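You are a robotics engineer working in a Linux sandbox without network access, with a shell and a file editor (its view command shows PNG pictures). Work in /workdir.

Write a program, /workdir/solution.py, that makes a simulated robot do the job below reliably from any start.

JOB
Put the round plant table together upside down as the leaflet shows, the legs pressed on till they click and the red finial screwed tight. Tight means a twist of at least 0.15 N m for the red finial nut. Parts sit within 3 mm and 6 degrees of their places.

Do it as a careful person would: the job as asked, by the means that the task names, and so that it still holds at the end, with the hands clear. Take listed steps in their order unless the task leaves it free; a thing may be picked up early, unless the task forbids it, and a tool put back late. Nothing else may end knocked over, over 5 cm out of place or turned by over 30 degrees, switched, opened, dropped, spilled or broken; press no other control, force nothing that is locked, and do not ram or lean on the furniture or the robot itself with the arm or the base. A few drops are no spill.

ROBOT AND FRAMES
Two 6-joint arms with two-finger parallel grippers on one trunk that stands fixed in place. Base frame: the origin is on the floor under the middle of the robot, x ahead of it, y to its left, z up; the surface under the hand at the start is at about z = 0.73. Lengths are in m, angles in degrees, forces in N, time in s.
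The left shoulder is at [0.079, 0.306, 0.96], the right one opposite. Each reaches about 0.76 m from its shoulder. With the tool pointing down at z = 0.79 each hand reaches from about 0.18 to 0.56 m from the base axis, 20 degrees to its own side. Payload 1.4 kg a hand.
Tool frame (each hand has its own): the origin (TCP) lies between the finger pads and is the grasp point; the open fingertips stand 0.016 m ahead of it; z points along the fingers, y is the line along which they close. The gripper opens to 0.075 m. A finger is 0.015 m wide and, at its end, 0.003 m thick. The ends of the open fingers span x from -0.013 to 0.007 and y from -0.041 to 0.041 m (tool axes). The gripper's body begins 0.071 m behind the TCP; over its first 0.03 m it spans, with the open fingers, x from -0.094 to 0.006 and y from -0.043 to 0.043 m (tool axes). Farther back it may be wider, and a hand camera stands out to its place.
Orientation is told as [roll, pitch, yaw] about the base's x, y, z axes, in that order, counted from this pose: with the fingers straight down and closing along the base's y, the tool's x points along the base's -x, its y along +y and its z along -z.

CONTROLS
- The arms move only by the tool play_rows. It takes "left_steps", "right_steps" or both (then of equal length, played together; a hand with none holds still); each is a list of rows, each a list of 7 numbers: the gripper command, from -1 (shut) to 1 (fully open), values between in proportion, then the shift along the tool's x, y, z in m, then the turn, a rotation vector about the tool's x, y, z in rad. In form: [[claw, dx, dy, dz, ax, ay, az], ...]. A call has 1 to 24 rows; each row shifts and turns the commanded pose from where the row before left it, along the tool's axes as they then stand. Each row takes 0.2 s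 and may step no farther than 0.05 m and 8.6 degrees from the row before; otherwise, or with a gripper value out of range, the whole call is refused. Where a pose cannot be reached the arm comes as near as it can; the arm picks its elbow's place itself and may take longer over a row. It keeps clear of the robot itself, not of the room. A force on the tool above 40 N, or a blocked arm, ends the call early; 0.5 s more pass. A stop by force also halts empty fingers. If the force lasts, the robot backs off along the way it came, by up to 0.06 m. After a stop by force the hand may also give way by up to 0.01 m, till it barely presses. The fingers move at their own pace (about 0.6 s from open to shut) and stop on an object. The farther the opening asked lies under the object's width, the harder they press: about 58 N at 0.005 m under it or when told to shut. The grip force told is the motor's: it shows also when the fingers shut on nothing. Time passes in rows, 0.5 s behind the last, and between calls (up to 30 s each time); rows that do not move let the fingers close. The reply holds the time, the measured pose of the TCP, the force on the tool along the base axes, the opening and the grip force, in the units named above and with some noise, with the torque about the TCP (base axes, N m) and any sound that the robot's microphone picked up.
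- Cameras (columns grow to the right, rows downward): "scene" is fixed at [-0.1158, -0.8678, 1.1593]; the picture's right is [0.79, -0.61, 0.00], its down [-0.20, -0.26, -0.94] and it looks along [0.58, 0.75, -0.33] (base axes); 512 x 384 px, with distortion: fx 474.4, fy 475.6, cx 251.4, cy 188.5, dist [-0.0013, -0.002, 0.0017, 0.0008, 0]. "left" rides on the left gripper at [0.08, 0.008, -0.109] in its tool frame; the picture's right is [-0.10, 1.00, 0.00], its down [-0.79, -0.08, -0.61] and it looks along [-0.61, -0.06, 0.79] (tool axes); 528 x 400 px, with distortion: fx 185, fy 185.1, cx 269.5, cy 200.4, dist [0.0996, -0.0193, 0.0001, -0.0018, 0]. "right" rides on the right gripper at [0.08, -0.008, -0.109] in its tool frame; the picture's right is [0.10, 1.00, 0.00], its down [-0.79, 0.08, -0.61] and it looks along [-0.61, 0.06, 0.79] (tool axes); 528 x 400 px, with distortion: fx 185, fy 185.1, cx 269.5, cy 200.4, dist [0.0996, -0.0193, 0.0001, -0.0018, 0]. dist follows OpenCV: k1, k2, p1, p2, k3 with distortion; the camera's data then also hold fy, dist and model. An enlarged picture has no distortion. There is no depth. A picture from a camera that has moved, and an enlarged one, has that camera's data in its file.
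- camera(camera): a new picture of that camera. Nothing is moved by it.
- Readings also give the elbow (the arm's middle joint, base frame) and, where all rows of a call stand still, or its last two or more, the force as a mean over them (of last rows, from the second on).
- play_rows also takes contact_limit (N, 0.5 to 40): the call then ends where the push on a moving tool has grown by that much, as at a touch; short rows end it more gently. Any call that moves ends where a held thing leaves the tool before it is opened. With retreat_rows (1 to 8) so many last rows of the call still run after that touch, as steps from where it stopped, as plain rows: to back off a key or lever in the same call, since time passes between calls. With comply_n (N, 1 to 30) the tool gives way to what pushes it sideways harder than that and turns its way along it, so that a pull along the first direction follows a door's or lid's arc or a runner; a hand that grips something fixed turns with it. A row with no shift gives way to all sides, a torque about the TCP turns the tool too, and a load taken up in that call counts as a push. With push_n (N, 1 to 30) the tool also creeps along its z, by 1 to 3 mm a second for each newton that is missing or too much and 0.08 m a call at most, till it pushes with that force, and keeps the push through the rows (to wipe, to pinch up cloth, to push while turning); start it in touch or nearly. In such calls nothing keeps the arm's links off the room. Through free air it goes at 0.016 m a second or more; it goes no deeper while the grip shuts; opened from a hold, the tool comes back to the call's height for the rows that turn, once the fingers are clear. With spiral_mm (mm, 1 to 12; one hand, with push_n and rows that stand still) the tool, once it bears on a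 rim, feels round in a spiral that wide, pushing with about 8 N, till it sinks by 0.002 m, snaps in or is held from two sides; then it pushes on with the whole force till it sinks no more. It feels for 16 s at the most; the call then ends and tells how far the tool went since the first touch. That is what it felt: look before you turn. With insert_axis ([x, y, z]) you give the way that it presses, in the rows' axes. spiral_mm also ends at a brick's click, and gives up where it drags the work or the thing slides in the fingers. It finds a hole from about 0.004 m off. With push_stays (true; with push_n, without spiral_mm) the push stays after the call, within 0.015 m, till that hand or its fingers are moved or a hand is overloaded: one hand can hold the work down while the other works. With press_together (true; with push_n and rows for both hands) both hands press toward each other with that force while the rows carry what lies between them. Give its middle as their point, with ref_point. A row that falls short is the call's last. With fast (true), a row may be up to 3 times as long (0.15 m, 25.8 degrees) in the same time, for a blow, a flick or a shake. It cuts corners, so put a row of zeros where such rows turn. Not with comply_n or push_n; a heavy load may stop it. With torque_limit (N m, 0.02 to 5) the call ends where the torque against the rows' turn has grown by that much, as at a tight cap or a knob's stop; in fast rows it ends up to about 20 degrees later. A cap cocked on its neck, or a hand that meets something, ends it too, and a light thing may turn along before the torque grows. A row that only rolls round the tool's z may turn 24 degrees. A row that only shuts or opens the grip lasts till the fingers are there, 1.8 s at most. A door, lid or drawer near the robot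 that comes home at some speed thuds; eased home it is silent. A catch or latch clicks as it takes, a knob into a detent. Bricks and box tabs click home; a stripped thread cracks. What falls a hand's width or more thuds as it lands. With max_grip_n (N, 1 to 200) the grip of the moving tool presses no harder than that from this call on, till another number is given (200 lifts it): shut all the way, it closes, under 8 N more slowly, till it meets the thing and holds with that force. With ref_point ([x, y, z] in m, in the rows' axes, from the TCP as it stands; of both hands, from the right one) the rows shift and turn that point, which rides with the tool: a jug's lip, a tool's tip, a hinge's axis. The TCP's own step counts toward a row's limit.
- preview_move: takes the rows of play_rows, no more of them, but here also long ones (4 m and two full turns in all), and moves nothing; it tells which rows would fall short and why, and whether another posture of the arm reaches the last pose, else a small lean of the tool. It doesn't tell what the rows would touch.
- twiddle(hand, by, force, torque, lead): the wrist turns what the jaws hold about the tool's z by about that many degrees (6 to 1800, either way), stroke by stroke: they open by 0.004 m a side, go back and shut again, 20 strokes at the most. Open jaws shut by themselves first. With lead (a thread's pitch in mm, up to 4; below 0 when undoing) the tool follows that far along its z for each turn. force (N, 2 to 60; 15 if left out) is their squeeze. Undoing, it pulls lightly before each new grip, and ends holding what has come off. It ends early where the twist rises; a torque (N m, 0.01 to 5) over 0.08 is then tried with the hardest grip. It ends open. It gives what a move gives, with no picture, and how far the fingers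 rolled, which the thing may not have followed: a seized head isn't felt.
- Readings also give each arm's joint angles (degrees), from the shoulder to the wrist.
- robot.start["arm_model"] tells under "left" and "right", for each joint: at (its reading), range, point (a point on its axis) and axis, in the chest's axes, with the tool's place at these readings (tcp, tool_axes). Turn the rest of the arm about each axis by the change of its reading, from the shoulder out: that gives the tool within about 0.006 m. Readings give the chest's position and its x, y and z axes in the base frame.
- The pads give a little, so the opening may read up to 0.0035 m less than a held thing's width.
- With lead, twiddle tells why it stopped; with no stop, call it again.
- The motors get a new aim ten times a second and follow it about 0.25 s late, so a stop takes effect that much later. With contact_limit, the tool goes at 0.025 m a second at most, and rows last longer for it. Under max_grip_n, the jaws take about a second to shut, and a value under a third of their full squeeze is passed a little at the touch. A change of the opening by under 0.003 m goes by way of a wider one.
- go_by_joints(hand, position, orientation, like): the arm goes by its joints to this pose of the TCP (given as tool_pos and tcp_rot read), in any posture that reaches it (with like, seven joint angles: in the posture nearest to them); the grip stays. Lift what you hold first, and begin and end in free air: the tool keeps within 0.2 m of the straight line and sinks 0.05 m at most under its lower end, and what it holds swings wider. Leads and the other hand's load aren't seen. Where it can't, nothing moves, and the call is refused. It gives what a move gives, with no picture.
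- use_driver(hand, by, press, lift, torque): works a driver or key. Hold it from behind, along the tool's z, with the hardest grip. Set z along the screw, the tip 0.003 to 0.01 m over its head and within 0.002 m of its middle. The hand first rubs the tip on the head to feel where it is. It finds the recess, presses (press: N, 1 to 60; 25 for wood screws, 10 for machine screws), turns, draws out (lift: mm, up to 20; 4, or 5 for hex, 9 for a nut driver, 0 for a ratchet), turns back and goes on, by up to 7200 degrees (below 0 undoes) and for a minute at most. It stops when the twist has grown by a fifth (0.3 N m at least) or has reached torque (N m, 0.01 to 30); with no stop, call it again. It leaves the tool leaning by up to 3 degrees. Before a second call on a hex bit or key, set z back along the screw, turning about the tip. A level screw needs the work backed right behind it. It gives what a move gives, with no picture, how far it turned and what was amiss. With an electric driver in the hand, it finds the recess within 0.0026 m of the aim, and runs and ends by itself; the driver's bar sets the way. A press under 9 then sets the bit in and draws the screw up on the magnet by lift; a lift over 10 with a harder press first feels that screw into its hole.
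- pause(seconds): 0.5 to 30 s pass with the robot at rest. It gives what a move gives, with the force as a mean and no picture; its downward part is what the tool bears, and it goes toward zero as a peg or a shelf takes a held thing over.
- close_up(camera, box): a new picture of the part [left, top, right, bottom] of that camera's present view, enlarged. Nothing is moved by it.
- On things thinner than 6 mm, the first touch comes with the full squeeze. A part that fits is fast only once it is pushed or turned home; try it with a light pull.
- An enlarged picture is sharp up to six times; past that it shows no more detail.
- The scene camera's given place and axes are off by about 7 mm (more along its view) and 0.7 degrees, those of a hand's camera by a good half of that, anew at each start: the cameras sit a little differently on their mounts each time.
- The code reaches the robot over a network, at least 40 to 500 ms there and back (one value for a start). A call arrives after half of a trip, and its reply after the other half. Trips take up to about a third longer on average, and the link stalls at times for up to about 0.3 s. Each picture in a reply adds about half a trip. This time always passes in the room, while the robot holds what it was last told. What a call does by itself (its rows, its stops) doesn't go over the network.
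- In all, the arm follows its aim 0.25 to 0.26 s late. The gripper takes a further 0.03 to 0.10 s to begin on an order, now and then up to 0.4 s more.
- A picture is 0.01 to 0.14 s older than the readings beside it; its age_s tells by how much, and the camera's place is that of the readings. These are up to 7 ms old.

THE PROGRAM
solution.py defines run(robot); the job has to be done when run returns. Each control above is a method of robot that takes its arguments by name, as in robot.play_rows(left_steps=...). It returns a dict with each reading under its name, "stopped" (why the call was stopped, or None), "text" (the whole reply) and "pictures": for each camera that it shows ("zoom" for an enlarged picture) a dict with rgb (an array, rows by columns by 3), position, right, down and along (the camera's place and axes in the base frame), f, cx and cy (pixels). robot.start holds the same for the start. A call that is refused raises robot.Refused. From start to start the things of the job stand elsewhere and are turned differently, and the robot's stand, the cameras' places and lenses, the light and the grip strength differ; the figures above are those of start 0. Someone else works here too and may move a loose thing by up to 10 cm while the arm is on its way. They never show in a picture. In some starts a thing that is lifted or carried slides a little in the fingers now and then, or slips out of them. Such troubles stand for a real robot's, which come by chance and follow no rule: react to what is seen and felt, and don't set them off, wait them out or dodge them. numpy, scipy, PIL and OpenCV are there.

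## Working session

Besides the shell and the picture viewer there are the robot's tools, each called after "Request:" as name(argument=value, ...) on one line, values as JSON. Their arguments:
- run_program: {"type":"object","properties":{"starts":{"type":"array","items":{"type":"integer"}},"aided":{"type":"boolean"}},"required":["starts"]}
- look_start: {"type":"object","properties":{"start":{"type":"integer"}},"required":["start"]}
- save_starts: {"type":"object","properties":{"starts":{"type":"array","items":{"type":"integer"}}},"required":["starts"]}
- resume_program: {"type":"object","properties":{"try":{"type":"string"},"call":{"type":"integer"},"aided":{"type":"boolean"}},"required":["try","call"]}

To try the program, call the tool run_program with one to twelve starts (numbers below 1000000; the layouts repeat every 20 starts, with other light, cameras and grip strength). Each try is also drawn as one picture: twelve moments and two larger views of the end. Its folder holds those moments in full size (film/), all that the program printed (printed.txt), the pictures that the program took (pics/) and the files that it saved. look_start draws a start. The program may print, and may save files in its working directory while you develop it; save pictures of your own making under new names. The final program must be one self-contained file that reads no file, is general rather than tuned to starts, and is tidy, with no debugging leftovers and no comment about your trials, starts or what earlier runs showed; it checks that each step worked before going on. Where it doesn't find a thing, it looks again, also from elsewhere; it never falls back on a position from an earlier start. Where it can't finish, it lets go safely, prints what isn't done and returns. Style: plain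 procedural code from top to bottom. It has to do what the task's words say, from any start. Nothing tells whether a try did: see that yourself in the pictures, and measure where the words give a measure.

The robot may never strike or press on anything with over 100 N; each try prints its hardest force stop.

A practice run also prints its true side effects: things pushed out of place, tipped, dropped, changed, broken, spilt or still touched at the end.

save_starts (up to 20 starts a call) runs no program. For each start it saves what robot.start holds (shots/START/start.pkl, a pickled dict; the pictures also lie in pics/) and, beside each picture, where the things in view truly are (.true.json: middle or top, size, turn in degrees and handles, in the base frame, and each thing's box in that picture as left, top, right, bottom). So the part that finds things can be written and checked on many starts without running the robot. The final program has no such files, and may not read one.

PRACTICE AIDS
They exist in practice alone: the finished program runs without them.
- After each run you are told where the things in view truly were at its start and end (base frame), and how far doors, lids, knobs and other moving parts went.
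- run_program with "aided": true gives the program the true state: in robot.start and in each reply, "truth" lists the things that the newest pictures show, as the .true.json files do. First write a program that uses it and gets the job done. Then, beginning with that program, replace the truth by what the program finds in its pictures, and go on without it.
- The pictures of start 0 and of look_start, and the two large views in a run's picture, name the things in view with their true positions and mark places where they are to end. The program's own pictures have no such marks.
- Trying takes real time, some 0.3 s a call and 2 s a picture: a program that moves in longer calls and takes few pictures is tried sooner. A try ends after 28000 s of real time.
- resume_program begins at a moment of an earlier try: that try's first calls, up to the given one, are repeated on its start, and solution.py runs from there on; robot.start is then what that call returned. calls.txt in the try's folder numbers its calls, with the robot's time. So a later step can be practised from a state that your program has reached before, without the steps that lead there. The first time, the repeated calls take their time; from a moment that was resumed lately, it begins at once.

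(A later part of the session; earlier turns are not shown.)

```bash
cd /workdir && cat src/d_arm.py
```

```text
# ----------------------------------------------------------------------------------------------- the arms' model

JOINT_AXES = (2, 1, 1, 1, 2, 0)
LINKS = np.array([(0, 0, 0), (0.02, 0, 0), (0, 0, 0.264), (0.245, 0, 0.06), (0.074, 0, 0), (0, 0, 0)])
TOOL = pose((0.1661, 0, -0.0438), turn(90 * DEG * Y))
LOWEST = np.array([-110, -60, -62, -85, -80, -114]) * DEG
HIGHEST = np.array([110, 114, 78, 85, 80, 114]) * DEG
LEVERS = np.array([0.45, 0.45, 0.4, 0.25, 0.18, 0.1])
FRICTION = np.array([0.2, 0.8, 0.55, 0.5, 0.6, 0.35]) * DEG
JERKS = np.array([0.04, 0.12, 0.15, 0.12, 0.1, 0.08]) * DEG
STIFFNESS = np.array([80.0, 80.0, 80.0, 10.0, 10.0, 10.0])
FULL_OPENING = 0.075

# An arm's errors, six numbers each: joint offsets, sag per N m, backlash, the base's pose, the tool's pose, and a
# rest that holds only near the present posture.
ERROR_GUESS = np.array([[0] * 6, [0, 0.08, 0.18, 0.45, 0.4, 0], [-0.15, -0.05, -0.04, -0.04, -0.08, -0.05],
                        [0] * 6, [0] * 6, [0] * 6]) * DEG
ERROR_SPREAD = np.array([[1.6 * DEG] * 6, np.array([0.01, 0.07, 0.13, 0.25, 0.3, 0.3]) * DEG, [0.05 * DEG] * 6,
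                         [8 * MM] * 3 + [DEG] * 3, [3 * MM] * 3 + [0.5 * DEG] * 3, [0.7 * MM] * 3 + [0.15 * DEG] * 3])


def joint_frames(arm, angles):
    """The frames behind each joint, and the tool's, for any number of postures."""
    frames = [np.broadcast_to(pose(arm['base']), angles.shape[:-1] + (4, 4))]
    for joint, axis in enumerate(JOINT_AXES):
        step = np.tile(pose(LINKS[joint]), angles.shape[:-1] + (1, 1))
        a, b = (axis + 1) % 3, (axis + 2) % 3
        step[..., a, a] = step[..., b, b] = np.cos(angles[..., joint])
        step[..., b, a] = np.sin(angles[..., joint])
        step[..., a, b] = -step[..., b, a]
        frames.append(frames[-1] @ step)
    return frames[1:] + [frames[-1] @ TOOL]


def jacobian(frames, point):
    """How a point on the tool shifts and turns with each joint."""
    axes = np.stack([frame[..., :3, axis] for frame, axis in zip(frames, JOINT_AXES)], -2)
    origins = np.stack([frame[..., :3, 3] for frame in frames[:6]], -2)
    return np.concatenate([np.cross(axes, point[..., None, :] - origins), axes], -1).swapaxes(-1, -2)


def joint_errors(arm, angles):
    frames = joint_frames(arm, angles)
    weights = [(1, LINKS[2] / 2, 13.0), (2, LINKS[3] / 2, 9.0), (3, LINKS[4] * 0.7, 4.5), (4, 0.06 * X, 10.0)]
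    torque = sum(-weight * jacobian(frames, (frames[link] @ [*at, 1])[..., :3])[..., 2, :] * (np.arange(6) <= link)
                 for link, at, weight in weights)
    return arm['errors'][0] + arm['errors'][1] * torque + arm['errors'][2] * arm['lash']


def mountings(arm):
    """The true poses of an arm's base and tool, each counted from where the readings have it."""
    pivot = pose(arm['base'] + [0.3, 0, -0.15])
    return nudged(pivot, arm['errors'][3]) @ inverse(pivot), nudged(np.eye(4), arm['errors'][4] + arm['errors'][5])


def hand_pose(arm, angles=None):
    """Where the hand truly is at these joint readings."""
    angles = arm['angles'] if angles is None else angles
    base, tool = mountings(arm)
    return base @ joint_frames(arm, angles + joint_errors(arm, angles))[-1] @ tool


def posture_for(arm, T):
    """The joint readings that truly bring the hand to T (one pose or many); NaN where it is too far."""
    base, tool = mountings(arm)
    wrist = inverse(base) @ T @ inverse(TOOL @ tool)
    x, y, z = np.moveaxis(wrist[..., :3, 3] - arm['base'], -1, 0)
    heading = np.arctan2(y, x)
    cos, sin = np.cos(heading)[..., None], np.sin(heading)[..., None]
    ahead, aside = cos * wrist[..., 0, :3] + sin * wrist[..., 1, :3], cos * wrist[..., 1, :3] - sin * wrist[..., 0, :3]
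    pitch = np.arctan2(-wrist[..., 2, 0], ahead[..., 0])
    out, up = np.hypot(x, y) - LINKS[1, 0] - LINKS[4, 0] * np.cos(pitch), z + LINKS[4, 0] * np.sin(pitch)
    upper, fore, span = LINKS[2, 2], length(LINKS[3]), np.hypot(out, up)
    cosine = (upper ** 2 + span ** 2 - fore ** 2) / (2 * upper * span)
    shoulder = np.pi / 2 - np.arctan2(up, out) - np.arccos(np.where(np.abs(cosine) < 1, cosine, np.nan))
    slope = np.arctan2(LINKS[3, 2], LINKS[3, 0]) - np.arctan2(up - upper * np.cos(shoulder),
                                                              out - upper * np.sin(shoulder))
    angles = np.stack([heading, shoulder, slope - shoulder, pitch - slope, np.arcsin(np.clip(aside[..., 0], -1, 1)),
                       np.arctan2(-aside[..., 2], aside[..., 1])], -1)
    return angles - joint_errors(arm, angles - arm['errors'][0])


def room_in_joints(angles):
    """How far postures are from the nearest joint limit; below zero beyond it."""
    return np.nan_to_num(np.minimum(angles - LOWEST, HIGHEST - angles), nan=-1.0).min(-1)


def error_rates(arm):
    """How the hand's true pose changes with each of the arm's errors."""
    here, steps = hand_pose(arm), np.eye(36).reshape(36, 6, 6) * 0.002
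    return np.column_stack([twist_between(here, hand_pose(dict(arm, errors=arm['errors'] + step))) / 0.002
                            for step in steps])


def learn_errors(arm, rates, T, won):
    """Takes it into the arm's calibration that a picture, with the information won, put the hand at T."""
    before = rates @ arm['doubt'] @ rates.T
    gain = arm['doubt'] @ rates.T @ np.linalg.inv(before)
    for _ in range(2):
        arm['errors'] = arm['errors'] + (gain @ twist_between(hand_pose(arm), T)).reshape(6, 6)
    doubt = arm['doubt'] - gain @ (before - np.linalg.inv(np.linalg.inv(before) + won)) @ gain.T
    arm['doubt'] = (doubt + doubt.T) / 2


def fade_rest(arm, kept):
    """Forgets a share of that part of the calibration which holds only for one posture."""
    arm['errors'][5] *= kept
    arm['doubt'][30:] *= kept
    arm['doubt'][:, 30:] *= kept
    arm['doubt'][30:, 30:] += (1 - kept ** 2) * np.diag(ERROR_SPREAD[5] ** 2)


def read_arm(arm, reply):
    """Takes over an arm's readings; its joint angles are refined by the tool's pose, which is told more finely."""
    name = arm['name']
    roll, pitch, yaw = np.array(reply[name + '_tcp_rot']) * DEG
    arm['read'] = pose(reply[name + '_tool_pos'], turn(yaw * Z) @ turn(pitch * Y) @ turn(roll * X) @ turn(np.pi * Y))
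    angles = (np.delete(reply[name + '_joint angles'], 2) - [0, 0, 90, 0, 90, 0]) * arm['signs'] * DEG
    frames = joint_frames(arm, angles)
    scale = np.repeat([12.0, 1.0], 3)
    rates = jacobian(frames, frames[-1][:3, 3]) * scale[:, None]
    angles += np.linalg.solve(rates.T @ rates + np.eye(6), rates.T @ (scale * twist_between(frames[-1], arm['read'])))
    moved = angles - arm.get('angles', angles)
    arm['lash'] = np.clip(arm['lash'] + moved / (0.15 * DEG), -1, 1)
    fade_rest(arm, np.exp(-length(moved) / 0.4))
    arm.update(angles=angles, moved=moved, opening=reply[name + '_opening'], squeeze=reply[name + '_grip_force'],
               force=np.array(reply[name + '_wrist_force']), torque=np.array(reply[name + '_ft_torque']))


def make_arm(start, name):
    side = 1 if name == 'left' else -1
    base = np.array([*start['arm_model'][name]['point'][0][:2], 0]) + start['chest position']
    arm = dict(name=name, side=side, base=base, signs=np.array([-side, 1, 1, 1, side, -side]), lash=np.zeros(6),
               errors=ERROR_GUESS.copy(), doubt=np.diag(ERROR_SPREAD.ravel() ** 2), claw=1.0, held=None,
               leads=np.array([-FRICTION, FRICTION]))
    read_arm(arm, start)
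    arm.update(aim=arm['angles'], mount=inverse(arm['read']) @ make_view(start['pictures'][name])['T'])
    learn_errors(arm, error_rates(arm), arm['read'], spread(5 * MM, 5 * DEG))
    return arm


# ------------------------------------------------------------------------------------------- keeping clear of things

def other_arm(world, arm):
    return world['arms'][HANDS[arm['name'] == 'left']]


LIMBS = [lathe('hand', [(36, -30), (36, 295)]), hull('hand', [(x, y, z + x / 4) for x in (-35, 280) for y in (-36, 36)
                                                              for z in (-36, 50)]),
         box('hand', (0, 105), (-36, 36), (-32, 95))]


def arm_bodies(arm, angles=None):
    """An arm as an obstacle, with its hand, its camera and what it holds."""
    angles = arm['angles'] if angles is None else angles
    T, frames = hand_pose(arm, angles), joint_frames(arm, angles)
    bodies = hand_bodies(T, arm['opening']) + [dict(solids=CAMERA_BOOM, T=T @ pose(arm['side'] * 8 * MM * Y))]
    bodies += [dict(solids=[limb], T=frame) for limb, frame in zip(LIMBS, frames[1:4])]
    return bodies + ([dict(arm['held'], T=T @ arm['grip'])] if arm['held'] else [])


def resting_parts(world):
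    return [part for part in world['parts'] if not any(arm['held'] is part for arm in world['arms'].values())]


def without(bodies, *left_out):
    return [body for body in bodies if not any(body is other for other in left_out)]


def scenery(world):
    return [world['board'], world['top']] + world['fixtures'] + resting_parts(world)


def obstacles(world, arm):
    return scenery(world) + world['unknown'] + [dict(body, berth=0.02) for body in arm_bodies(other_arm(world, arm))]


def distances(bodies, points, floor=BENCH_Z):
    """The distance of each point from the bench and from the bodies less their berth, up to 0.07 m."""
    flat = points.reshape(-1, 3)
    least = np.minimum(flat[:, 2] - floor, 0.07)
    for body in bodies:
        middles = np.array([solid['middle'] for solid in body['solids']])
        reach = max(length(solid['middle'] - middles.mean(0)) + solid['reach'] for solid in body['solids'])
        near = np.flatnonzero(length(flat - apply(body['T'], middles.mean(0))) < reach + 0.07)
        local = apply(inverse(body['T']), flat[near])
        for solid in body['solids'] if len(near) else []:
            close = np.abs(local[:, 2] - solid['middle'][2]) < solid['reach'] + 0.03
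            found = solid_distance(solid, local[close]) - body.get('berth', 0)
            least[near[close]] = np.minimum(least[near[close]], found)
    return least.reshape(points.shape[:-1])


def hand_points(arm, opening):
    fingers = [FINGER_POINTS[side] + side * opening / 2 * Y for side in (-1, 1)]
    return np.vstack(fingers + [PALM_POINTS, BOOM_POINTS + arm['side'] * 8 * MM * Y])


def carried_points(arm):
    """The hand as it is now, with what it holds, in the tool's frame."""
    held = [apply(arm['grip'], POINTS[arm['held']['kind']])] if arm['held'] else []
    return np.vstack([hand_points(arm, arm['opening'])] + held)


def spread_out(poses, points):
    return points @ poses[:, :3, :3].swapaxes(1, 2) + poses[:, None, :3, 3]


def clearance(arm, postures, points, bodies):
    """For each posture, how far the tool's points, the wrist and the forearm stay from the bodies."""
    frames = joint_frames(arm, postures)
    bones = np.concatenate([spread_out(frames[2], np.linspace(0.3, 1, 5)[:, None] * LINKS[3]),
                            spread_out(frames[3], np.array([(0.074, 0, 0.06), (0.04, 0, 0.04)]))], 1)
    found = distances(bodies, np.concatenate([bones, spread_out(hand_pose(arm, postures), points)], 1))
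    # The robot keeps off its own stand by its readings, so these have to be clear of it as well.
    as_read = distances([dict(solids=STAND, T=np.eye(4), berth=7 * MM)], spread_out(frames[-1], points), floor=0)
    return np.minimum(found[:, :bones.shape[1]].min(1) - 0.038, np.minimum(found.min(1), as_read.min(1)))


def between(start, goal, step):
    count = max(2, int(length((goal - start) * LEVERS) / step) + 2)
    return start + np.linspace(0, 1, count)[:, None] * (goal - start)


def find_path(world, arm, goal):
    """Postures that lead to the goal well clear of everything: the shortest way through ever wider samples."""
    start, points, bodies = arm['angles'], carried_points(arm), obstacles(world, arm)
    ends = np.array([start, goal])
    at_ends = clearance(arm, ends, points, bodies)

    def free(postures, margin):
        away = length((postures[:, None] - ends) * LEVERS)
        needed = np.minimum(margin, (at_ends - 1.5 * MM + 0.1 * away).min(1))
        return clearance(arm, postures, points, bodies) >= needed

    random = np.random.default_rng(0)
    for count, scatter, margin in ((0, 0, 0.018), (40, 0.04, 0.018), (60, 0.09, 0.016), (100, 0.16, 0.010)):
        samples = start + random.uniform(-0.2, 1.2, (count, 1)).clip(0, 1) * (goal - start)
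        samples += (random.normal(size=(count, 6)) * [0.6, 1, 1, 0.5, 0.3, 0.3] - [0, 0.8, 0.5, 0, 0, 0]) * scatter / LEVERS
        nodes = np.vstack([ends, samples.clip(LOWEST, HIGHEST)])
        nodes = nodes[free(nodes, margin)]
        costs, cleared = length((nodes[:, None] - nodes) * LEVERS) + 0.02, set()
        for _ in range(count + 1):
            total, previous = dijkstra(costs, indices=1, return_predecessors=True)
            if np.isinf(total[0]):
                break
            way = [0]
            while way[-1] != 1:
                way.append(previous[way[-1]])
            for a, b in zip(way, way[1:]):
                if (a, b) not in cleared and not free(between(nodes[a], nodes[b], 0.015), margin).all():
                    costs[a, b] = costs[b, a] = np.inf
                    break
                cleared.add((a, b))
            else:
                return list(nodes[way[1:]])
    raise Setback('no clear way for the %s arm' % arm['name'])


# ------------------------------------------------------------------------------------------------ moving the arms

def take_reply(world, reply):
    for arm in world['arms'].values():
        read_arm(arm, reply)
        if arm['held'] and 'snap' in reply['text']:
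            arm['held']['clicked'] = True
    return reply


def reset_aim(world, arm):
    """Makes the arm's commanded pose known, by ordering it to where it stands."""
    R = arm['read'][:3, :3] @ turn(np.pi * Y)
    angles = np.array([np.arctan2(R[2, 1], R[2, 2]), -np.arcsin(R[2, 0]), np.arctan2(R[1, 0], R[0, 0])]) / DEG
    like = np.insert(arm['angles'] * arm['signs'] / DEG + [0, 0, 90, 0, 90, 0], 2, 0)
    arm['aim'] = arm['angles']
    take_reply(world, world['robot'].go_by_joints(hand=arm['name'], position=arm['read'][:3, 3].tolist(),
                                                  orientation=angles.tolist(), like=like.tolist()))


def play(world, arm, aims, opening=None, pace=0.04, **options):
    """Leads the motors' aim through these postures, at up to pace metres a row."""
    if opening is not None:
        arm['claw'] = float(np.clip(2 * opening / FULL_OPENING - 1, -1, 1))
    steps = []
    for start, goal in zip([arm['aim'], *aims], aims):
        fine = joint_frames(arm, start + np.linspace(0, 1, 9)[:, None] * (goal - start))[-1]
        twists = np.array([twist_between(a, b) for a, b in zip(fine, fine[1:])])
        count = 1 + int(8 * max(length(twists[:, :3]).max(), length(twists[:, 3:]).max() * 0.31) / pace)
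        steps += [start + (goal - start) * (k + 1) / count for k in range(count)]
    for first in range(0, len(steps), 24):
        batch = steps[first:first + 24]
        poses = joint_frames(arm, np.array([arm['aim'], *batch]))[-1]
        rows = [[arm['claw'], *twist_between(np.eye(4), step).tolist()] for step in inverse(poses[:-1]) @ poses[1:]]
        reply = take_reply(world, world['robot'].play_rows(**{arm['name'] + '_steps': rows}, **options))
        arm['aim'] = batch[-1]
        stopped = reply['stopped'] or 'out of reach' * ('out of reach' in reply['text'])
        if stopped:
            reset_aim(world, arm)
        if arm['held'] and arm['opening'] < 4 * MM:
            lost, arm['held'] = arm['held'], None
            forget(world, lost)
            raise Setback('the %s slipped out of the fingers' % lost['kind'])
        if stopped:
            raise Stop('the %s arm was %s' % (arm['name'], stopped))


def led_aims(arm, postures):
    """Aims for going through these postures: they lead each joint by what its friction holds back."""
    aims, lead = [], 0.7 * (arm['aim'] - arm['angles']).clip(*arm['leads']) + 0.3 * arm['leads'].mean(0)
    for start, goal in zip([arm['angles'], *postures], postures):
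        lead = np.where(np.abs(goal - start) > 0.02 * DEG, np.where(goal > start, arm['leads'][1], arm['leads'][0]), lead)
        aims.append(goal + lead)
    return np.array(aims)


def follow(world, arm, postures, opening=None, pace=0.04):
    """Moves through these postures in free air, and learns by how much the aim has to lead each joint either way."""
    play(world, arm, led_aims(arm, postures), opening, pace)
    lead = (arm['aim'] - arm['angles']).clip(-2 * FRICTION, 2 * FRICTION)
    for row, way in enumerate((-1, 1)):
        tried = way * lead > np.minimum(way * arm['leads'][row] - 0.01 * DEG, np.where(way * arm['moved'] > 0.1 * DEG, 0, 1))
        arm['leads'][row] += 0.5 * tried * (lead - arm['leads'][row])


def travel(world, arm, goal, opening=None):
    follow(world, arm, find_path(world, arm, goal) + [goal], opening)


def reach(arm, T):
    posture = posture_for(arm, T)
    if room_in_joints(posture) < -0.5 * DEG:
        raise Setback('out of the %s arm\'s reach' % arm['name'])
    return posture


def glide(world, arm, T, opening=None, pace=0.015):
    """Moves the hand along a straight line."""
    start = hand_pose(arm)
    twist = twist_between(start, T)
    shares = [*np.linspace(0, 1, 2 + int(length(twist[:3]) / 0.02))[1:], 1]
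    follow(world, arm, [reach(arm, nudged(start, share * twist)) for share in shares], opening, pace)


def home_in(world, arm, T, points, tolerance_mm, steps, way=-Z):
    """Inches the hand towards T till these points of the tool are within the tolerance (across a way down, in height).

    A joint never moves without a little jerk, so each step moves only the joints that are worth it.
    """
    across, height = np.array(tolerance_mm) * MM
    scale = np.diag([1 / across, 1 / across, 1 / height]) @ (np.eye(3) + np.outer(way + Z, Z))

    def miss(angles):
        hand = hand_pose(arm, angles)
        off = (apply(T, points) - apply(hand, points)) @ scale.T / np.sqrt(len(points))
        return np.concatenate([off.ravel(), twist_between(hand, T)[3:] * 0.02 / across])

    for step in range(steps + 1):
        now = miss(arm['angles'])
        note('  home', step, apply(hand_pose(arm), points[0]) - apply(T, points[0]), length(now), (arm['angles'] - posture_for(arm, T))[None] / DEG)  # DEV
        if length(now) < 1 or step == steps:
            return length(now)
        rates = np.column_stack([now - miss(arm['angles'] + 0.001 * joint) for joint in np.eye(6)]) / 0.001
        moves = [np.linalg.pinv(rates * used) @ now * used for used in itertools.product((0, 1), repeat=6) if any(used)]
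        move = min(moves, key=lambda move: np.sum((now - rates @ move) ** 2) + np.sum((rates * JERKS * (move != 0)) ** 2))
        follow(world, arm, [arm['angles'] + move])


def bear(world, arm, postures, forces, point, pace=0.02, **options):
    """Moves through the postures while a point of the tool bears on what it touches with these forces.

    The joints are springs, so a force is had by leading the aim beyond the posture.
    """
    frames = joint_frames(arm, np.array(postures))
    rates = jacobian(frames, spread_out(frames[-1], point[None])[:, 0])[:, :3]
    torques = np.einsum('ni,nij->nj', np.broadcast_to(forces, (len(postures), 3)), rates)
    play(world, arm, led_aims(arm, postures) + torques / STIFFNESS, pace=pace, **options)


def set_fingers(world, arm, opening):
    play(world, arm, [arm['aim']], opening)


def ease(world, arm, opening=None):
    """Takes the load off the joints, and then opens the fingers if that is asked."""
    play(world, arm, [arm['angles'] + arm['leads'].mean(0)], pace=0.02)
    if opening:
        set_fingers(world, arm, opening)
```

```bash
cd /workdir && cat src/g_plan.py src/b_shapes.py
```

```text
# ------------------------------------------------------------------------------------------------ planning the grips

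PINCH = np.array([-2, 0, 9]) * MM
PAD = np.array([(x, 0, z) for z in np.arange(14.75, 6, -1.5) for x in np.arange(5.75, 0.85 * z - 19.4, -1.5)]) * MM
STAND_OFF = 0.06
LIFT = 0.04

# Where the pads may take a part: the point (mm), the axis along which they close, the width there (mm) and a cost.
STRETCHER_PINCHES = [((x, 0, z), Y, 24, (x - 28) / 60 + (z - 10) / 15) for x in (28, 48, 68) for z in (10, 12.5)]
PINCHES = dict(rail=[((x, 0, z), Y, 13, x / 70 + (z - 18) / 15) for x in (0, 20, 36) for z in (18, 24)]
               + [((x, y, 15), Z, 30, x / 120) for x in (0, 20, 36) for y in (-6, 6)],
               leg=[((0, 0, 128), Y, 24, 0), ((0, 0, 70), Y, 26, 0.5)],
               lower=STRETCHER_PINCHES, upper=STRETCHER_PINCHES,
               nut=[((0, 0, z), Y, 25, (z - 8.5) ** 2 / 70) for z in (2.5, 5, 7.5, 10.5, 13, 15)],
               foot=[((0, 0, z), Y, 28, (z - 9.8) ** 2 / 70) for z in (2.1, 4.1, 6.3, 8.3, 11.3, 13.3, 15.5, 17.5)])

# A part swings into line as the pads close on it, so the hand may take it askew, and with the very fingertips if there
# is no room or reach for more: the lean and the turn in degrees, and how far the hand stays back in mm.
SKEWS = np.array(list(itertools.product((0, -8, 8, -16, 16), (0, -18, 18, -30, 30, -42, 42), (0, 2, 4, 7, 10))))
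SKEW_COSTS = np.array([1 / 12, 1 / 25, 1 / 10])


def grips_on(kind):
    """All grips on a kind of part: the tool's poses in the part's frame, the widths and the costs."""
    grips = []
    body = [dict(solids=PALM + CAMERA_BOOM, T=np.eye(4))]
    for (point, axis, width, cost), angle in itertools.product(PINCHES[kind], np.arange(0, 360, 7.5) * DEG):
        for closing in (axis,) if kind in ROUND else (axis, -axis):
            along = turn(angle * axis) @ X
            T = pose(np.array(point) * MM, np.column_stack([np.cross(closing, along), closing, along])) @ pose(-PINCH)
            if distances(body, apply(inverse(T), POINTS[kind]), floor=-1).min() > 6 * MM:
                grips.append((T, width * MM, cost))
    return [np.array(column) for column in zip(*grips)]


def symmetries(kind):
    return np.array([pose(rotation=turn(angle * Z)) for angle in np.arange(0, 360, 15 if kind in ROUND else 180) * DEG])


def skewed(tools, skew):
    """Tool poses, leaned sideways and turned about their pinch points, and drawn back."""
    pinches, lean = spread_out(tools, PINCH[None])[:, 0], skew[0] * DEG
    axes = unit(np.cross(tools[:, :3, 1], Z))
    cross = np.cross(np.eye(3), axes[:, None])
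    moved = tools.copy()
    moved[:, :3, :3] = turn(skew[1] * DEG * Z) @ (np.eye(3) + np.sin(lean) * cross + (1 - np.cos(lean)) * cross @ cross) @ tools[:, :3, :3]
    moved[:, :3, 3] = pinches - moved[:, :3, :3] @ (PINCH + skew[2] * MM * Z)
    return moved


def strain(arm, tools):
    """What speaks against these tool poses: a strong tilt, and joints near their limits (inf beyond them)."""
    costs = np.full(len(tools), np.inf)
    likely = (tools[:, 2, 2] < -0.2) & (np.abs(tools[:, 2, 1]) < 0.55) & (length(tools[:, :2, 3] - arm['base'][:2]) < 0.74)
    room = room_in_joints(posture_for(arm, tools[likely]))
    costs[likely] = np.where(room > 2 * DEG, 0.8 * (1 + tools[likely, 2, 2]) + np.maximum(1 - room / (16 * DEG), 0) ** 2, np.inf)
    return costs


def purchase(part, tools, widths):
    """For each tool pose, the area in square mm with which the worse of the pads meets the part."""
    areas = []
    for side in (-1, 1):
        pads = spread_out(tools, PAD) + side * (widths[:, None, None] / 2 - 1.5 * MM) * tools[:, None, :3, 1]
        areas.append(1.5 ** 2 * np.sum(distances([part], pads, floor=0) < 0, 1))
    return np.minimum(*areas)


def crowding(arm, tools, opening, gripped, bodies):
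    """What speaks against these tool poses for being near to things, also on the ways in and up (inf for a touch)."""
    costs, points = np.zeros(len(tools)), hand_points(arm, opening)
    for back, up in ((0, 0), (0, 0.006), (0, LIFT), (STAND_OFF, 0), (0, LIFT / 2), (0.015, 0), (0.035, 0)):
        left = np.flatnonzero(np.isfinite(costs))
        postures = posture_for(arm, pose(up * Z) @ tools[left] @ pose(-back * Z))
        costs[left[room_in_joints(postures) < 0.5 * DEG]] = np.inf
        postures, left = postures[np.isfinite(costs[left])], np.flatnonzero(np.isfinite(costs))
        if not len(left):
            return costs
        gaps = clearance(arm, postures, points, bodies + gripped * (back + up == 0))
        wanted = 0.007 + 0.1 * (back + up)
        costs[left] += np.where(gaps > MM, 0.5 * (back + up > 0) * np.maximum(1 - gaps / wanted, 0) ** 2, np.inf)
    waiting = distances(gripped, spread_out(tools[left] @ pose(-STAND_OFF * Z), points), floor=0).min(1)
    wider = distances(bodies, spread_out(tools[left], hand_points(arm, opening + 4 * MM)), floor=0).min(1)
    costs[left] += np.clip(1 - wider / MM, 0, 2) + np.maximum(2 - waiting / 0.011, 0)
    return costs


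def free_spots(world, part, count):
    """Poses on the bare felt in which a part may be set down between two grips."""
    kind, random = part['kind'], world['random']
    ups = dict(rail=(Z, X, X, Y), leg=(Z,), lower=(Z,), upper=(Z,)).get(kind, (Z, X, X, X, -Z))
    poses = np.array([pose((*random.uniform((-0.13, -0.38), (0.13, 0.38)), BOARD_HEIGHT))
                      @ resting_pose(kind, ups[k % len(ups)], random.uniform(0, 2 * np.pi)) for k in range(12 * count)])
    poses = world['board']['T'] @ poses[np.all(np.abs(spread_out(poses, POINTS[kind])[..., :2]) < (0.135, 0.385), (1, 2))]
    bodies = without(scenery(world), part, world['board']) + [dict(world['board'], solids=SOLIDS['board'][2:])]
    return list(poses[distances(bodies, spread_out(poses, POINTS[kind]), floor=0).min(1) > 0.015][:count])


def cheapest_route(costs, first, hops):
    """The cheapest chain of (station, grip) pairs that ends at station 0, and its cost.

    costs[station, grip] is the cost of taking or leaving the part there; first[grip] that of getting it into the hand.
    """
    onward, layers = np.where(np.arange(len(costs)) == 0, 0, np.inf), []
    for _ in range(hops):
        leaving = costs + onward[:, None]
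        taking = costs + leaving.min(0)
        layers.append((leaving.argmin(0), taking.argmin(1)))
        onward = np.concatenate([[0], taking.min(1)[1:]])
    totals = first + leaving.min(0)
    grip = totals.argmin()
    route = [(layers.pop()[0][grip], grip)]
    while route[-1][0] and layers:
        stations, grips = layers.pop()
        grip = grips[route[-1][0]]
        route += [(route[-1][0], grip), (stations[grip], grip)]
    return route, totals.min()


def skews_for(kind, greatest_cost):
    usable = (np.abs(SKEWS) @ SKEW_COSTS <= greatest_cost * (kind != 'leg')) & ((SKEWS[:, 1] == 0) | (kind not in ROUND))
    return list(SKEWS[usable])


def rough_costs(world, arm, part, tools, widths, bodies):
    """A quick rating of many tool poses at a part; bodies are given only where it is first taken."""
    tips = np.array([(6.5, 0, 15.5), (-6.2, 0, 15.5), (-92, 0, -52), (104, 0, -119)]) * MM
    above = spread_out(tools, tips)[..., 2].min(1) > ground_under(world, points_of(part))[:, 2].min() + 1.5 * MM
    costs = np.full(len(tools), np.inf)
    costs[above] = strain(arm, tools[above])
    for failed in world['tried']:
        costs += 0.8 * (length(spread_out(tools, tips) - apply(failed, tips)).max(1) < 0.05)
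    if bodies:
        left = np.flatnonzero(np.isfinite(costs))
        aside, ends = (widths[left, None, None] / 2 + 6 * MM) * tools[left, None, :3, 1], spread_out(tools[left], tips[:2])
        corners = np.concatenate([ends - aside, ends + aside, spread_out(tools[left], PALM[0]['corners'])], 1)
        costs[left[distances(bodies, corners).min(1) < MM]] = np.inf
        left = np.isfinite(costs)
        costs[left] += np.interp(purchase(part, tools[left], widths[left]), (4, 15, 50), (2.5, 1, 0), np.inf)
    return costs


def plan_moves(world, part, goal, spots, skews):
    """How to get a part from where it is to the goal, if need be by setting it down on some of the spots.

    Returns the cost and the steps; each tells the arm, its tool's pose, the opening and the part's pose.
    """
    kind, arms = part['kind'], list(world['arms'].values())
    grips, widths, prices = grips_on(kind)
    holder = next((arm for arm in arms if arm['held'] is part), None)
    if holder:
        grips[0], widths[0], prices[0] = inverse(holder['grip']), holder['opening'] + 2 * MM, 0
    variants, bodies = symmetries(kind) @ grips[:, None], without(scenery(world), part)
    stations = [(T, SKEWS[0]) for T in [goal] + spots] + [(part['T'], skew) for skew in skews if not holder]
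    count = 1 + len(spots)

    def rate(station, arm, chosen):
        T, skew = stations[station]
        tools = skewed((T @ variants[chosen]).reshape(-1, 4, 4), skew)
        costs = rough_costs(world, arm, dict(part, T=T), tools, widths[chosen].repeat(variants.shape[1]), bodies * int(station >= count))
        costs = 1 + costs * (1 if station else 2) + np.abs(skew) @ SKEW_COSTS
        return tools, costs.reshape(-1, variants.shape[1]) + prices[chosen, None]

    costs = np.array([np.concatenate([rate(station, arm, slice(None))[1].min(1) for arm in arms])
                      for station in range(len(stations))], np.float32)
    if holder and part['ill held']:
        costs[0, ::len(grips)] = np.inf
    unchecked, steps = np.ones(costs.shape, np.float32), {}
    for attempt in range(1500):
        guessed = costs + unchecked * (0.05 + 0.005 * attempt)
        if holder:
            first = np.where(np.arange(costs.shape[1]) == len(grips) * (holder is arms[1]), 0, np.inf)
        else:
            first = guessed[count:].min(0)
        route, total = cheapest_route(guessed[:count], first, 4 if spots else 1)
        if not holder:
            route.insert(0, (count + guessed[count:, route[0][1]].argmin(), route[0][1]))
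        doubtful = [pair for pair in (route[0], route[-1], *route) if unchecked[pair]]
        if np.isinf(total):
            break
        if not doubtful:
            note('plan', kind, total, attempt, [(steps[p]['arm']['name'], int(np.arccos(-steps[p]['tool'][2, 2]) / DEG), *map(int, stations[p[0]][1][:3 * (p[0] > count)]), float(costs[p])) for p in route])  # DEV
            return total, [steps[pair] for pair in route]
        station, column = doubtful[0]
        arm, grip = arms[column // len(grips)], column % len(grips)
        (T, skew), (tools, (found,)) = stations[station], rate(station, arm, [grip])
        usable, plain = np.isfinite(found), found.copy()
        for spare, price in ((12, 0), (7, 0.6)):
            opening = widths[grip] + (spare + np.abs(skew) @ (0.3, 0.7, 0)) * MM
            found[usable] = plain[usable] + price + crowding(arm, tools[usable], opening, [dict(part, T=T)], bodies)
            if np.isfinite(found.min()):
                break
        costs[station, column], unchecked[station, column] = found.min(), 0
        steps[station, column] = dict(arm=arm, tool=tools[found.argmin()], opening=opening, width=widths[grip], T=T,
                                      grip=shifted(inverse(variants[grip, found.argmin()]), skew[2] * MM * Z),
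                                      skew=length(skew[:2]) * DEG)
    return np.inf, []


def next_step(world, part, goal):
    """The next thing to do with a part on its way to the goal, if any: where to take it or, once held, to leave it."""
    best = (np.inf, [])
    for count, skew_cost, bearable in ((0, 1.7, 3), (120, 2.5, 7), (300, 5, 0)):
        spots = part.get('via', []) + free_spots(world, part, count) if count else []
        best = min(best, plan_moves(world, part, goal, spots, skews_for(part['kind'], skew_cost)), key=lambda plan: plan[0])
        if best[0] < len(best[1]) + bearable:
            break
    part['via'] = [step['T'] for step in best[1][1:-1]]
    return best[1][0] if best[1] else None


def places_for(kind):
    """The poses, in the frame of the table's top, in which the parts of a kind are put on; the nut is only started."""
    if kind == 'rail':
        return [pose(rotation=turn(k * 90 * DEG * Z)) @ pose((0.06, 0, 0.016), turn(90 * DEG * Z)) for k in range(4)]
    if kind in ('leg', 'foot'):
        return [pose(np.array([*at, 16 if kind == 'leg' else 163]) * MM) for at in CORNERS]
    return [pose(0.169 * Z)] if kind == 'nut' else [pose(0.151 * Z, turn(yaw * DEG * Z)) for yaw in (45, 135)]


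def next_place(world, part):
    """The free place for a part that lies farthest from the arm nearest to it, so that nothing gets walled in."""
    taken, mouths = [other['place'] for other in world['parts'] if 'place' in other], MOUTHS[part['kind']]
    free = [T for T in places_for(part['kind']) if all(length(apply(T, mouths[0]) - apply(place, mouths)).min() > 0.005 for place in taken)]
    base = min((arm['base'] for arm in world['arms'].values()), key=lambda base: length(base - middle_of(part)))
    return max(free, key=lambda T: length((world['top']['T'] @ T)[:3, 3] - base))


# ------------------------------------------------------------------------------------------ the kit and the hands

BENCH_Z = 0.73
BOARD_HEIGHT = 9 * MM
CORNERS = [(60, 60), (-60, 60), (-60, -60), (60, -60)]
RAIL_DOWELS = [at for a in (-28, 28) for b in (-60, 60) for at in ((a, b), (b, a))]
LEG_PEGS = [(85, y) for y in (169, 231, 293, 355)]
TENON_SPAN = 60 * np.sqrt(2)
STRETCHER_ARMS = [box('cherry', (side * 12.5, side * 99), (-12, 12), (0, 12)) for side in (-1, 1)] + [
    hole(5.2, (side * TENON_SPAN, 0), z) for side in (-1, 1) for z in (0, 12)]

SOLIDS = dict(
    board=[box('pine', (-149.8, 149.8), (-400, 400), (0, 8)), box('felt', (-149.8, 149.8), (-400, 400), (8, 9))]
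    + [box('pine', (121, 130.6), (-15.7, 15.7), (9, 17), yaw * DEG) for yaw in (45, 135, 225, 315)]
    + [box('pine', (x - 3.9, x + 3.9), (y - 19.9, y + 19.9), (9, 14))
       for x in (34.2, 56.2, 94.2, 116.2) for y in (-205, -330)]
    + [box('pine', (x - 11.8, x + 11.8), (y - 4.8, y + 4.8), (9, 16.8)) for x in (-100, -35) for y in (-210, -320)]
    + [lathe('dowel', [(4.4, 9), (4.4, 21)], at) for at in LEG_PEGS],
    top=[lathe('beech', [(113, 0), (120, 3), (120, 10), (113, 16)])]
    + [lathe('dowel', [(4.9, 16), (4.9, 30.3), (3.6, 32)], at) for at in CORNERS]
    + [lathe('dowel', [(2.9, 16), (2.9, 24.6), (1.9, 26)], at) for at in RAIL_DOWELS],
    rail=[box('walnut', (-45.5, 45.5), (-6.5, 6.5), (0, 30)), hole(3.5, (-28, 0), 0), hole(3.5, (28, 0), 0)],
    leg=[lathe('beech', [(13.4, 0), (13.5, 34), (10, 37), (10, 40), (13.4, 44), (13.5, 47), (10.5, 51), (13, 64),
                         (12.5, 80), (9, 121), (12, 126), (12, 135)]),
         lathe('beech', [(4.5, 135), (4.5, 154.2), (2.7, 156)]), hole(5.3, (0, 0), 0)],
    lower=STRETCHER_ARMS + [box('cherry', (-12.5, 12.5), (-12, 12), (0, 6)),
                            lathe('brass', [(2.9, 6), (2.9, 18), (2.1, 19)])],
    upper=STRETCHER_ARMS + [box('cherry', (-12.5, 12.5), (-12, 12), (6, 12)), hole(3.7, (0, 0), 6),
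                            hole(3.7, (0, 0), 12)],
    nut=[lathe('red', [(10.5, 0), (12.5, 2), (12.5, 12), (9, 16), (4, 18)]), hole(3.6, (0, 0), 0)],
    foot=[lathe('walnut', [(9.9, 0), (13.9, 4.4), (13.9, 14.4), (10.9, 19.5)]), hole(4.9, (0, 0), 0)])


LEAFLET = [hull('paper', [(x + back, y, z) for x, z in ((0, 0), (152, 263)) for back in (0, 3) for y in (-214, 214)])]
EASEL = [hull('paper', [(x, y, z) for x, z in ((0, 0), (152, 263), (165, 263), (165, 0)) for y in (-214, 214)])]
STAND = [box('hand', (-100, 162), (-430, 430), (782, 850))]


def finger(side):
    """One finger, with its pad in the plane y = 0 of the tool, from slices of (z, back x, inner y, outer y)."""
    slices = [(15.5, -6.2, -0.2, 2.6), (-10.9, -28.6, 0.7, 7.5), (-40, -55, 2.6, 19.8), (-52, -92, 3.4, 24.8),
              (-68, -92, 3.4, 24.8)]
    return [hull('hand', [(x, side * y, z) for z, back, *ys in pair for x in (back, 6.5) for y in ys])
            for pair in zip(slices, slices[1:])]


def surface_points(solids, spacing):
    """Points all over the surface of these solids, corners and edges first."""
    points = []
    for solid in solids:
        if 'planes' in solid:
            points += [solid['corners'], along_lines(solid['edges'], spacing / 2)[0]]
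            steps = np.linspace(0, 1, 2 + int(4 * solid['reach'] / spacing))
            shares = np.array([(a, b, 1 - a - b) for a in steps for b in steps if a + b <= 1])
            points += list(shares @ solid['corners'][ConvexHull(solid['corners']).simplices])
        else:
            profile = np.column_stack([solid['radii'], solid['heights']])
            for radius, height in [*profile, *along_lines(np.stack([profile[:-1], profile[1:]], 1), spacing)[0]]:
                angles = np.linspace(0, 2 * np.pi, 4 + int(10 * radius / spacing), endpoint=False)
                points.append(solid['foot'] + ring(radius, height, angles))
    points, kept = np.vstack(points), []
    while len(points):
        kept.append(points[0].copy())
        points = points[length(points - points[0]) > 0.75 * spacing]
    return np.array(kept)


FINGERS = {side: finger(side) for side in (-1, 1)}
PALM = [box('hand', (-93, 6), (-42, 42), (-88, -62)), box('hand', (-92, -70), (-15, 15), (-108, -88)),
        lathe('hand', [(29, -198), (29, -88)], (-44, 0))]
CAMERA_BOOM = [lathe('hand', [(11, -139), (19, -125), (19, -119), (11, -105)], (85, 0)),
               box('hand', (-15, 70), (-6, 6), (-128, -117))]
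FINGER_POINTS = {side: np.vstack([solids[0]['corners'], surface_points(solids[:1], 6 * MM),
                                  surface_points(solids[1:], 13 * MM)]) for side, solids in FINGERS.items()}
PALM_POINTS = surface_points(PALM, 20 * MM)
BOOM_POINTS = surface_points(CAMERA_BOOM, 13 * MM)
POINTS = {kind: surface_points([s for s in solids if s['paint'] != PAINT['hole']], 8 * MM)
          for kind, solids in SOLIDS.items() if kind not in ('board', 'top')}
POINTS['top'] = ring(0.12, np.array([[0], [0.014]]), np.arange(0, 360, 10) * DEG).reshape(-1, 3)
SKINS = {kind: surface_points(SOLIDS[kind], 3.5 * MM) for kind in POINTS if kind != 'top'}
MIDDLES = {kind: (points[:, 2].max() / 2) * Z for kind, points in POINTS.items()}
KIT = dict(rail=4, leg=4, lower=1, upper=1, nut=1, foot=4)
MATERIALS = dict(rail='walnut', leg='beech', lower='cherry', upper='cherry', nut='red', foot='walnut')
SMALL = ('nut', 'foot')
ROUND = ('leg',) + SMALL
TWINS = dict(lower='upper', upper='lower')

# How a loose part may rest, as far as its rough outline tells: its axis that points up, and its height (mm).
STANCES = dict(rail=[(Z, 0), (Y, 0), (X, 0), (Z, 6), (Y, 6)], leg=[(Z, 0), (X, 0)], nut=[(Z, 0)], foot=[(Z, 0)],
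               lower=[(Z, 0), (Z, 7), (Y, 0)], upper=[(Z, 0), (Z, 7), (Y, 0)])


def make_body(kind, T, **more):
    return dict(kind=kind, solids=SOLIDS[kind], T=T, **more)


def middle_of(part):
    return apply(part['T'], MIDDLES[part['kind']])


def points_of(part):
    return apply(part['T'], POINTS[part['kind']])


def resting_pose(kind, up, yaw):
    """The pose of a part that rests on the plane z = 0 with its middle over the origin."""
    R = turn(yaw * Z) @ (turn(np.pi * X) if up[2] < 0 else swing(up, Z))
    return pose(-R @ MIDDLES[kind] - ((POINTS[kind] - MIDDLES[kind]) @ up).min() * Z, R)


def hand_bodies(T, opening):
    fingers = [dict(solids=FINGERS[side], T=T @ pose(side * opening / 2 * Y)) for side in (-1, 1)]
    return fingers + [dict(solids=PALM, T=T)]
```

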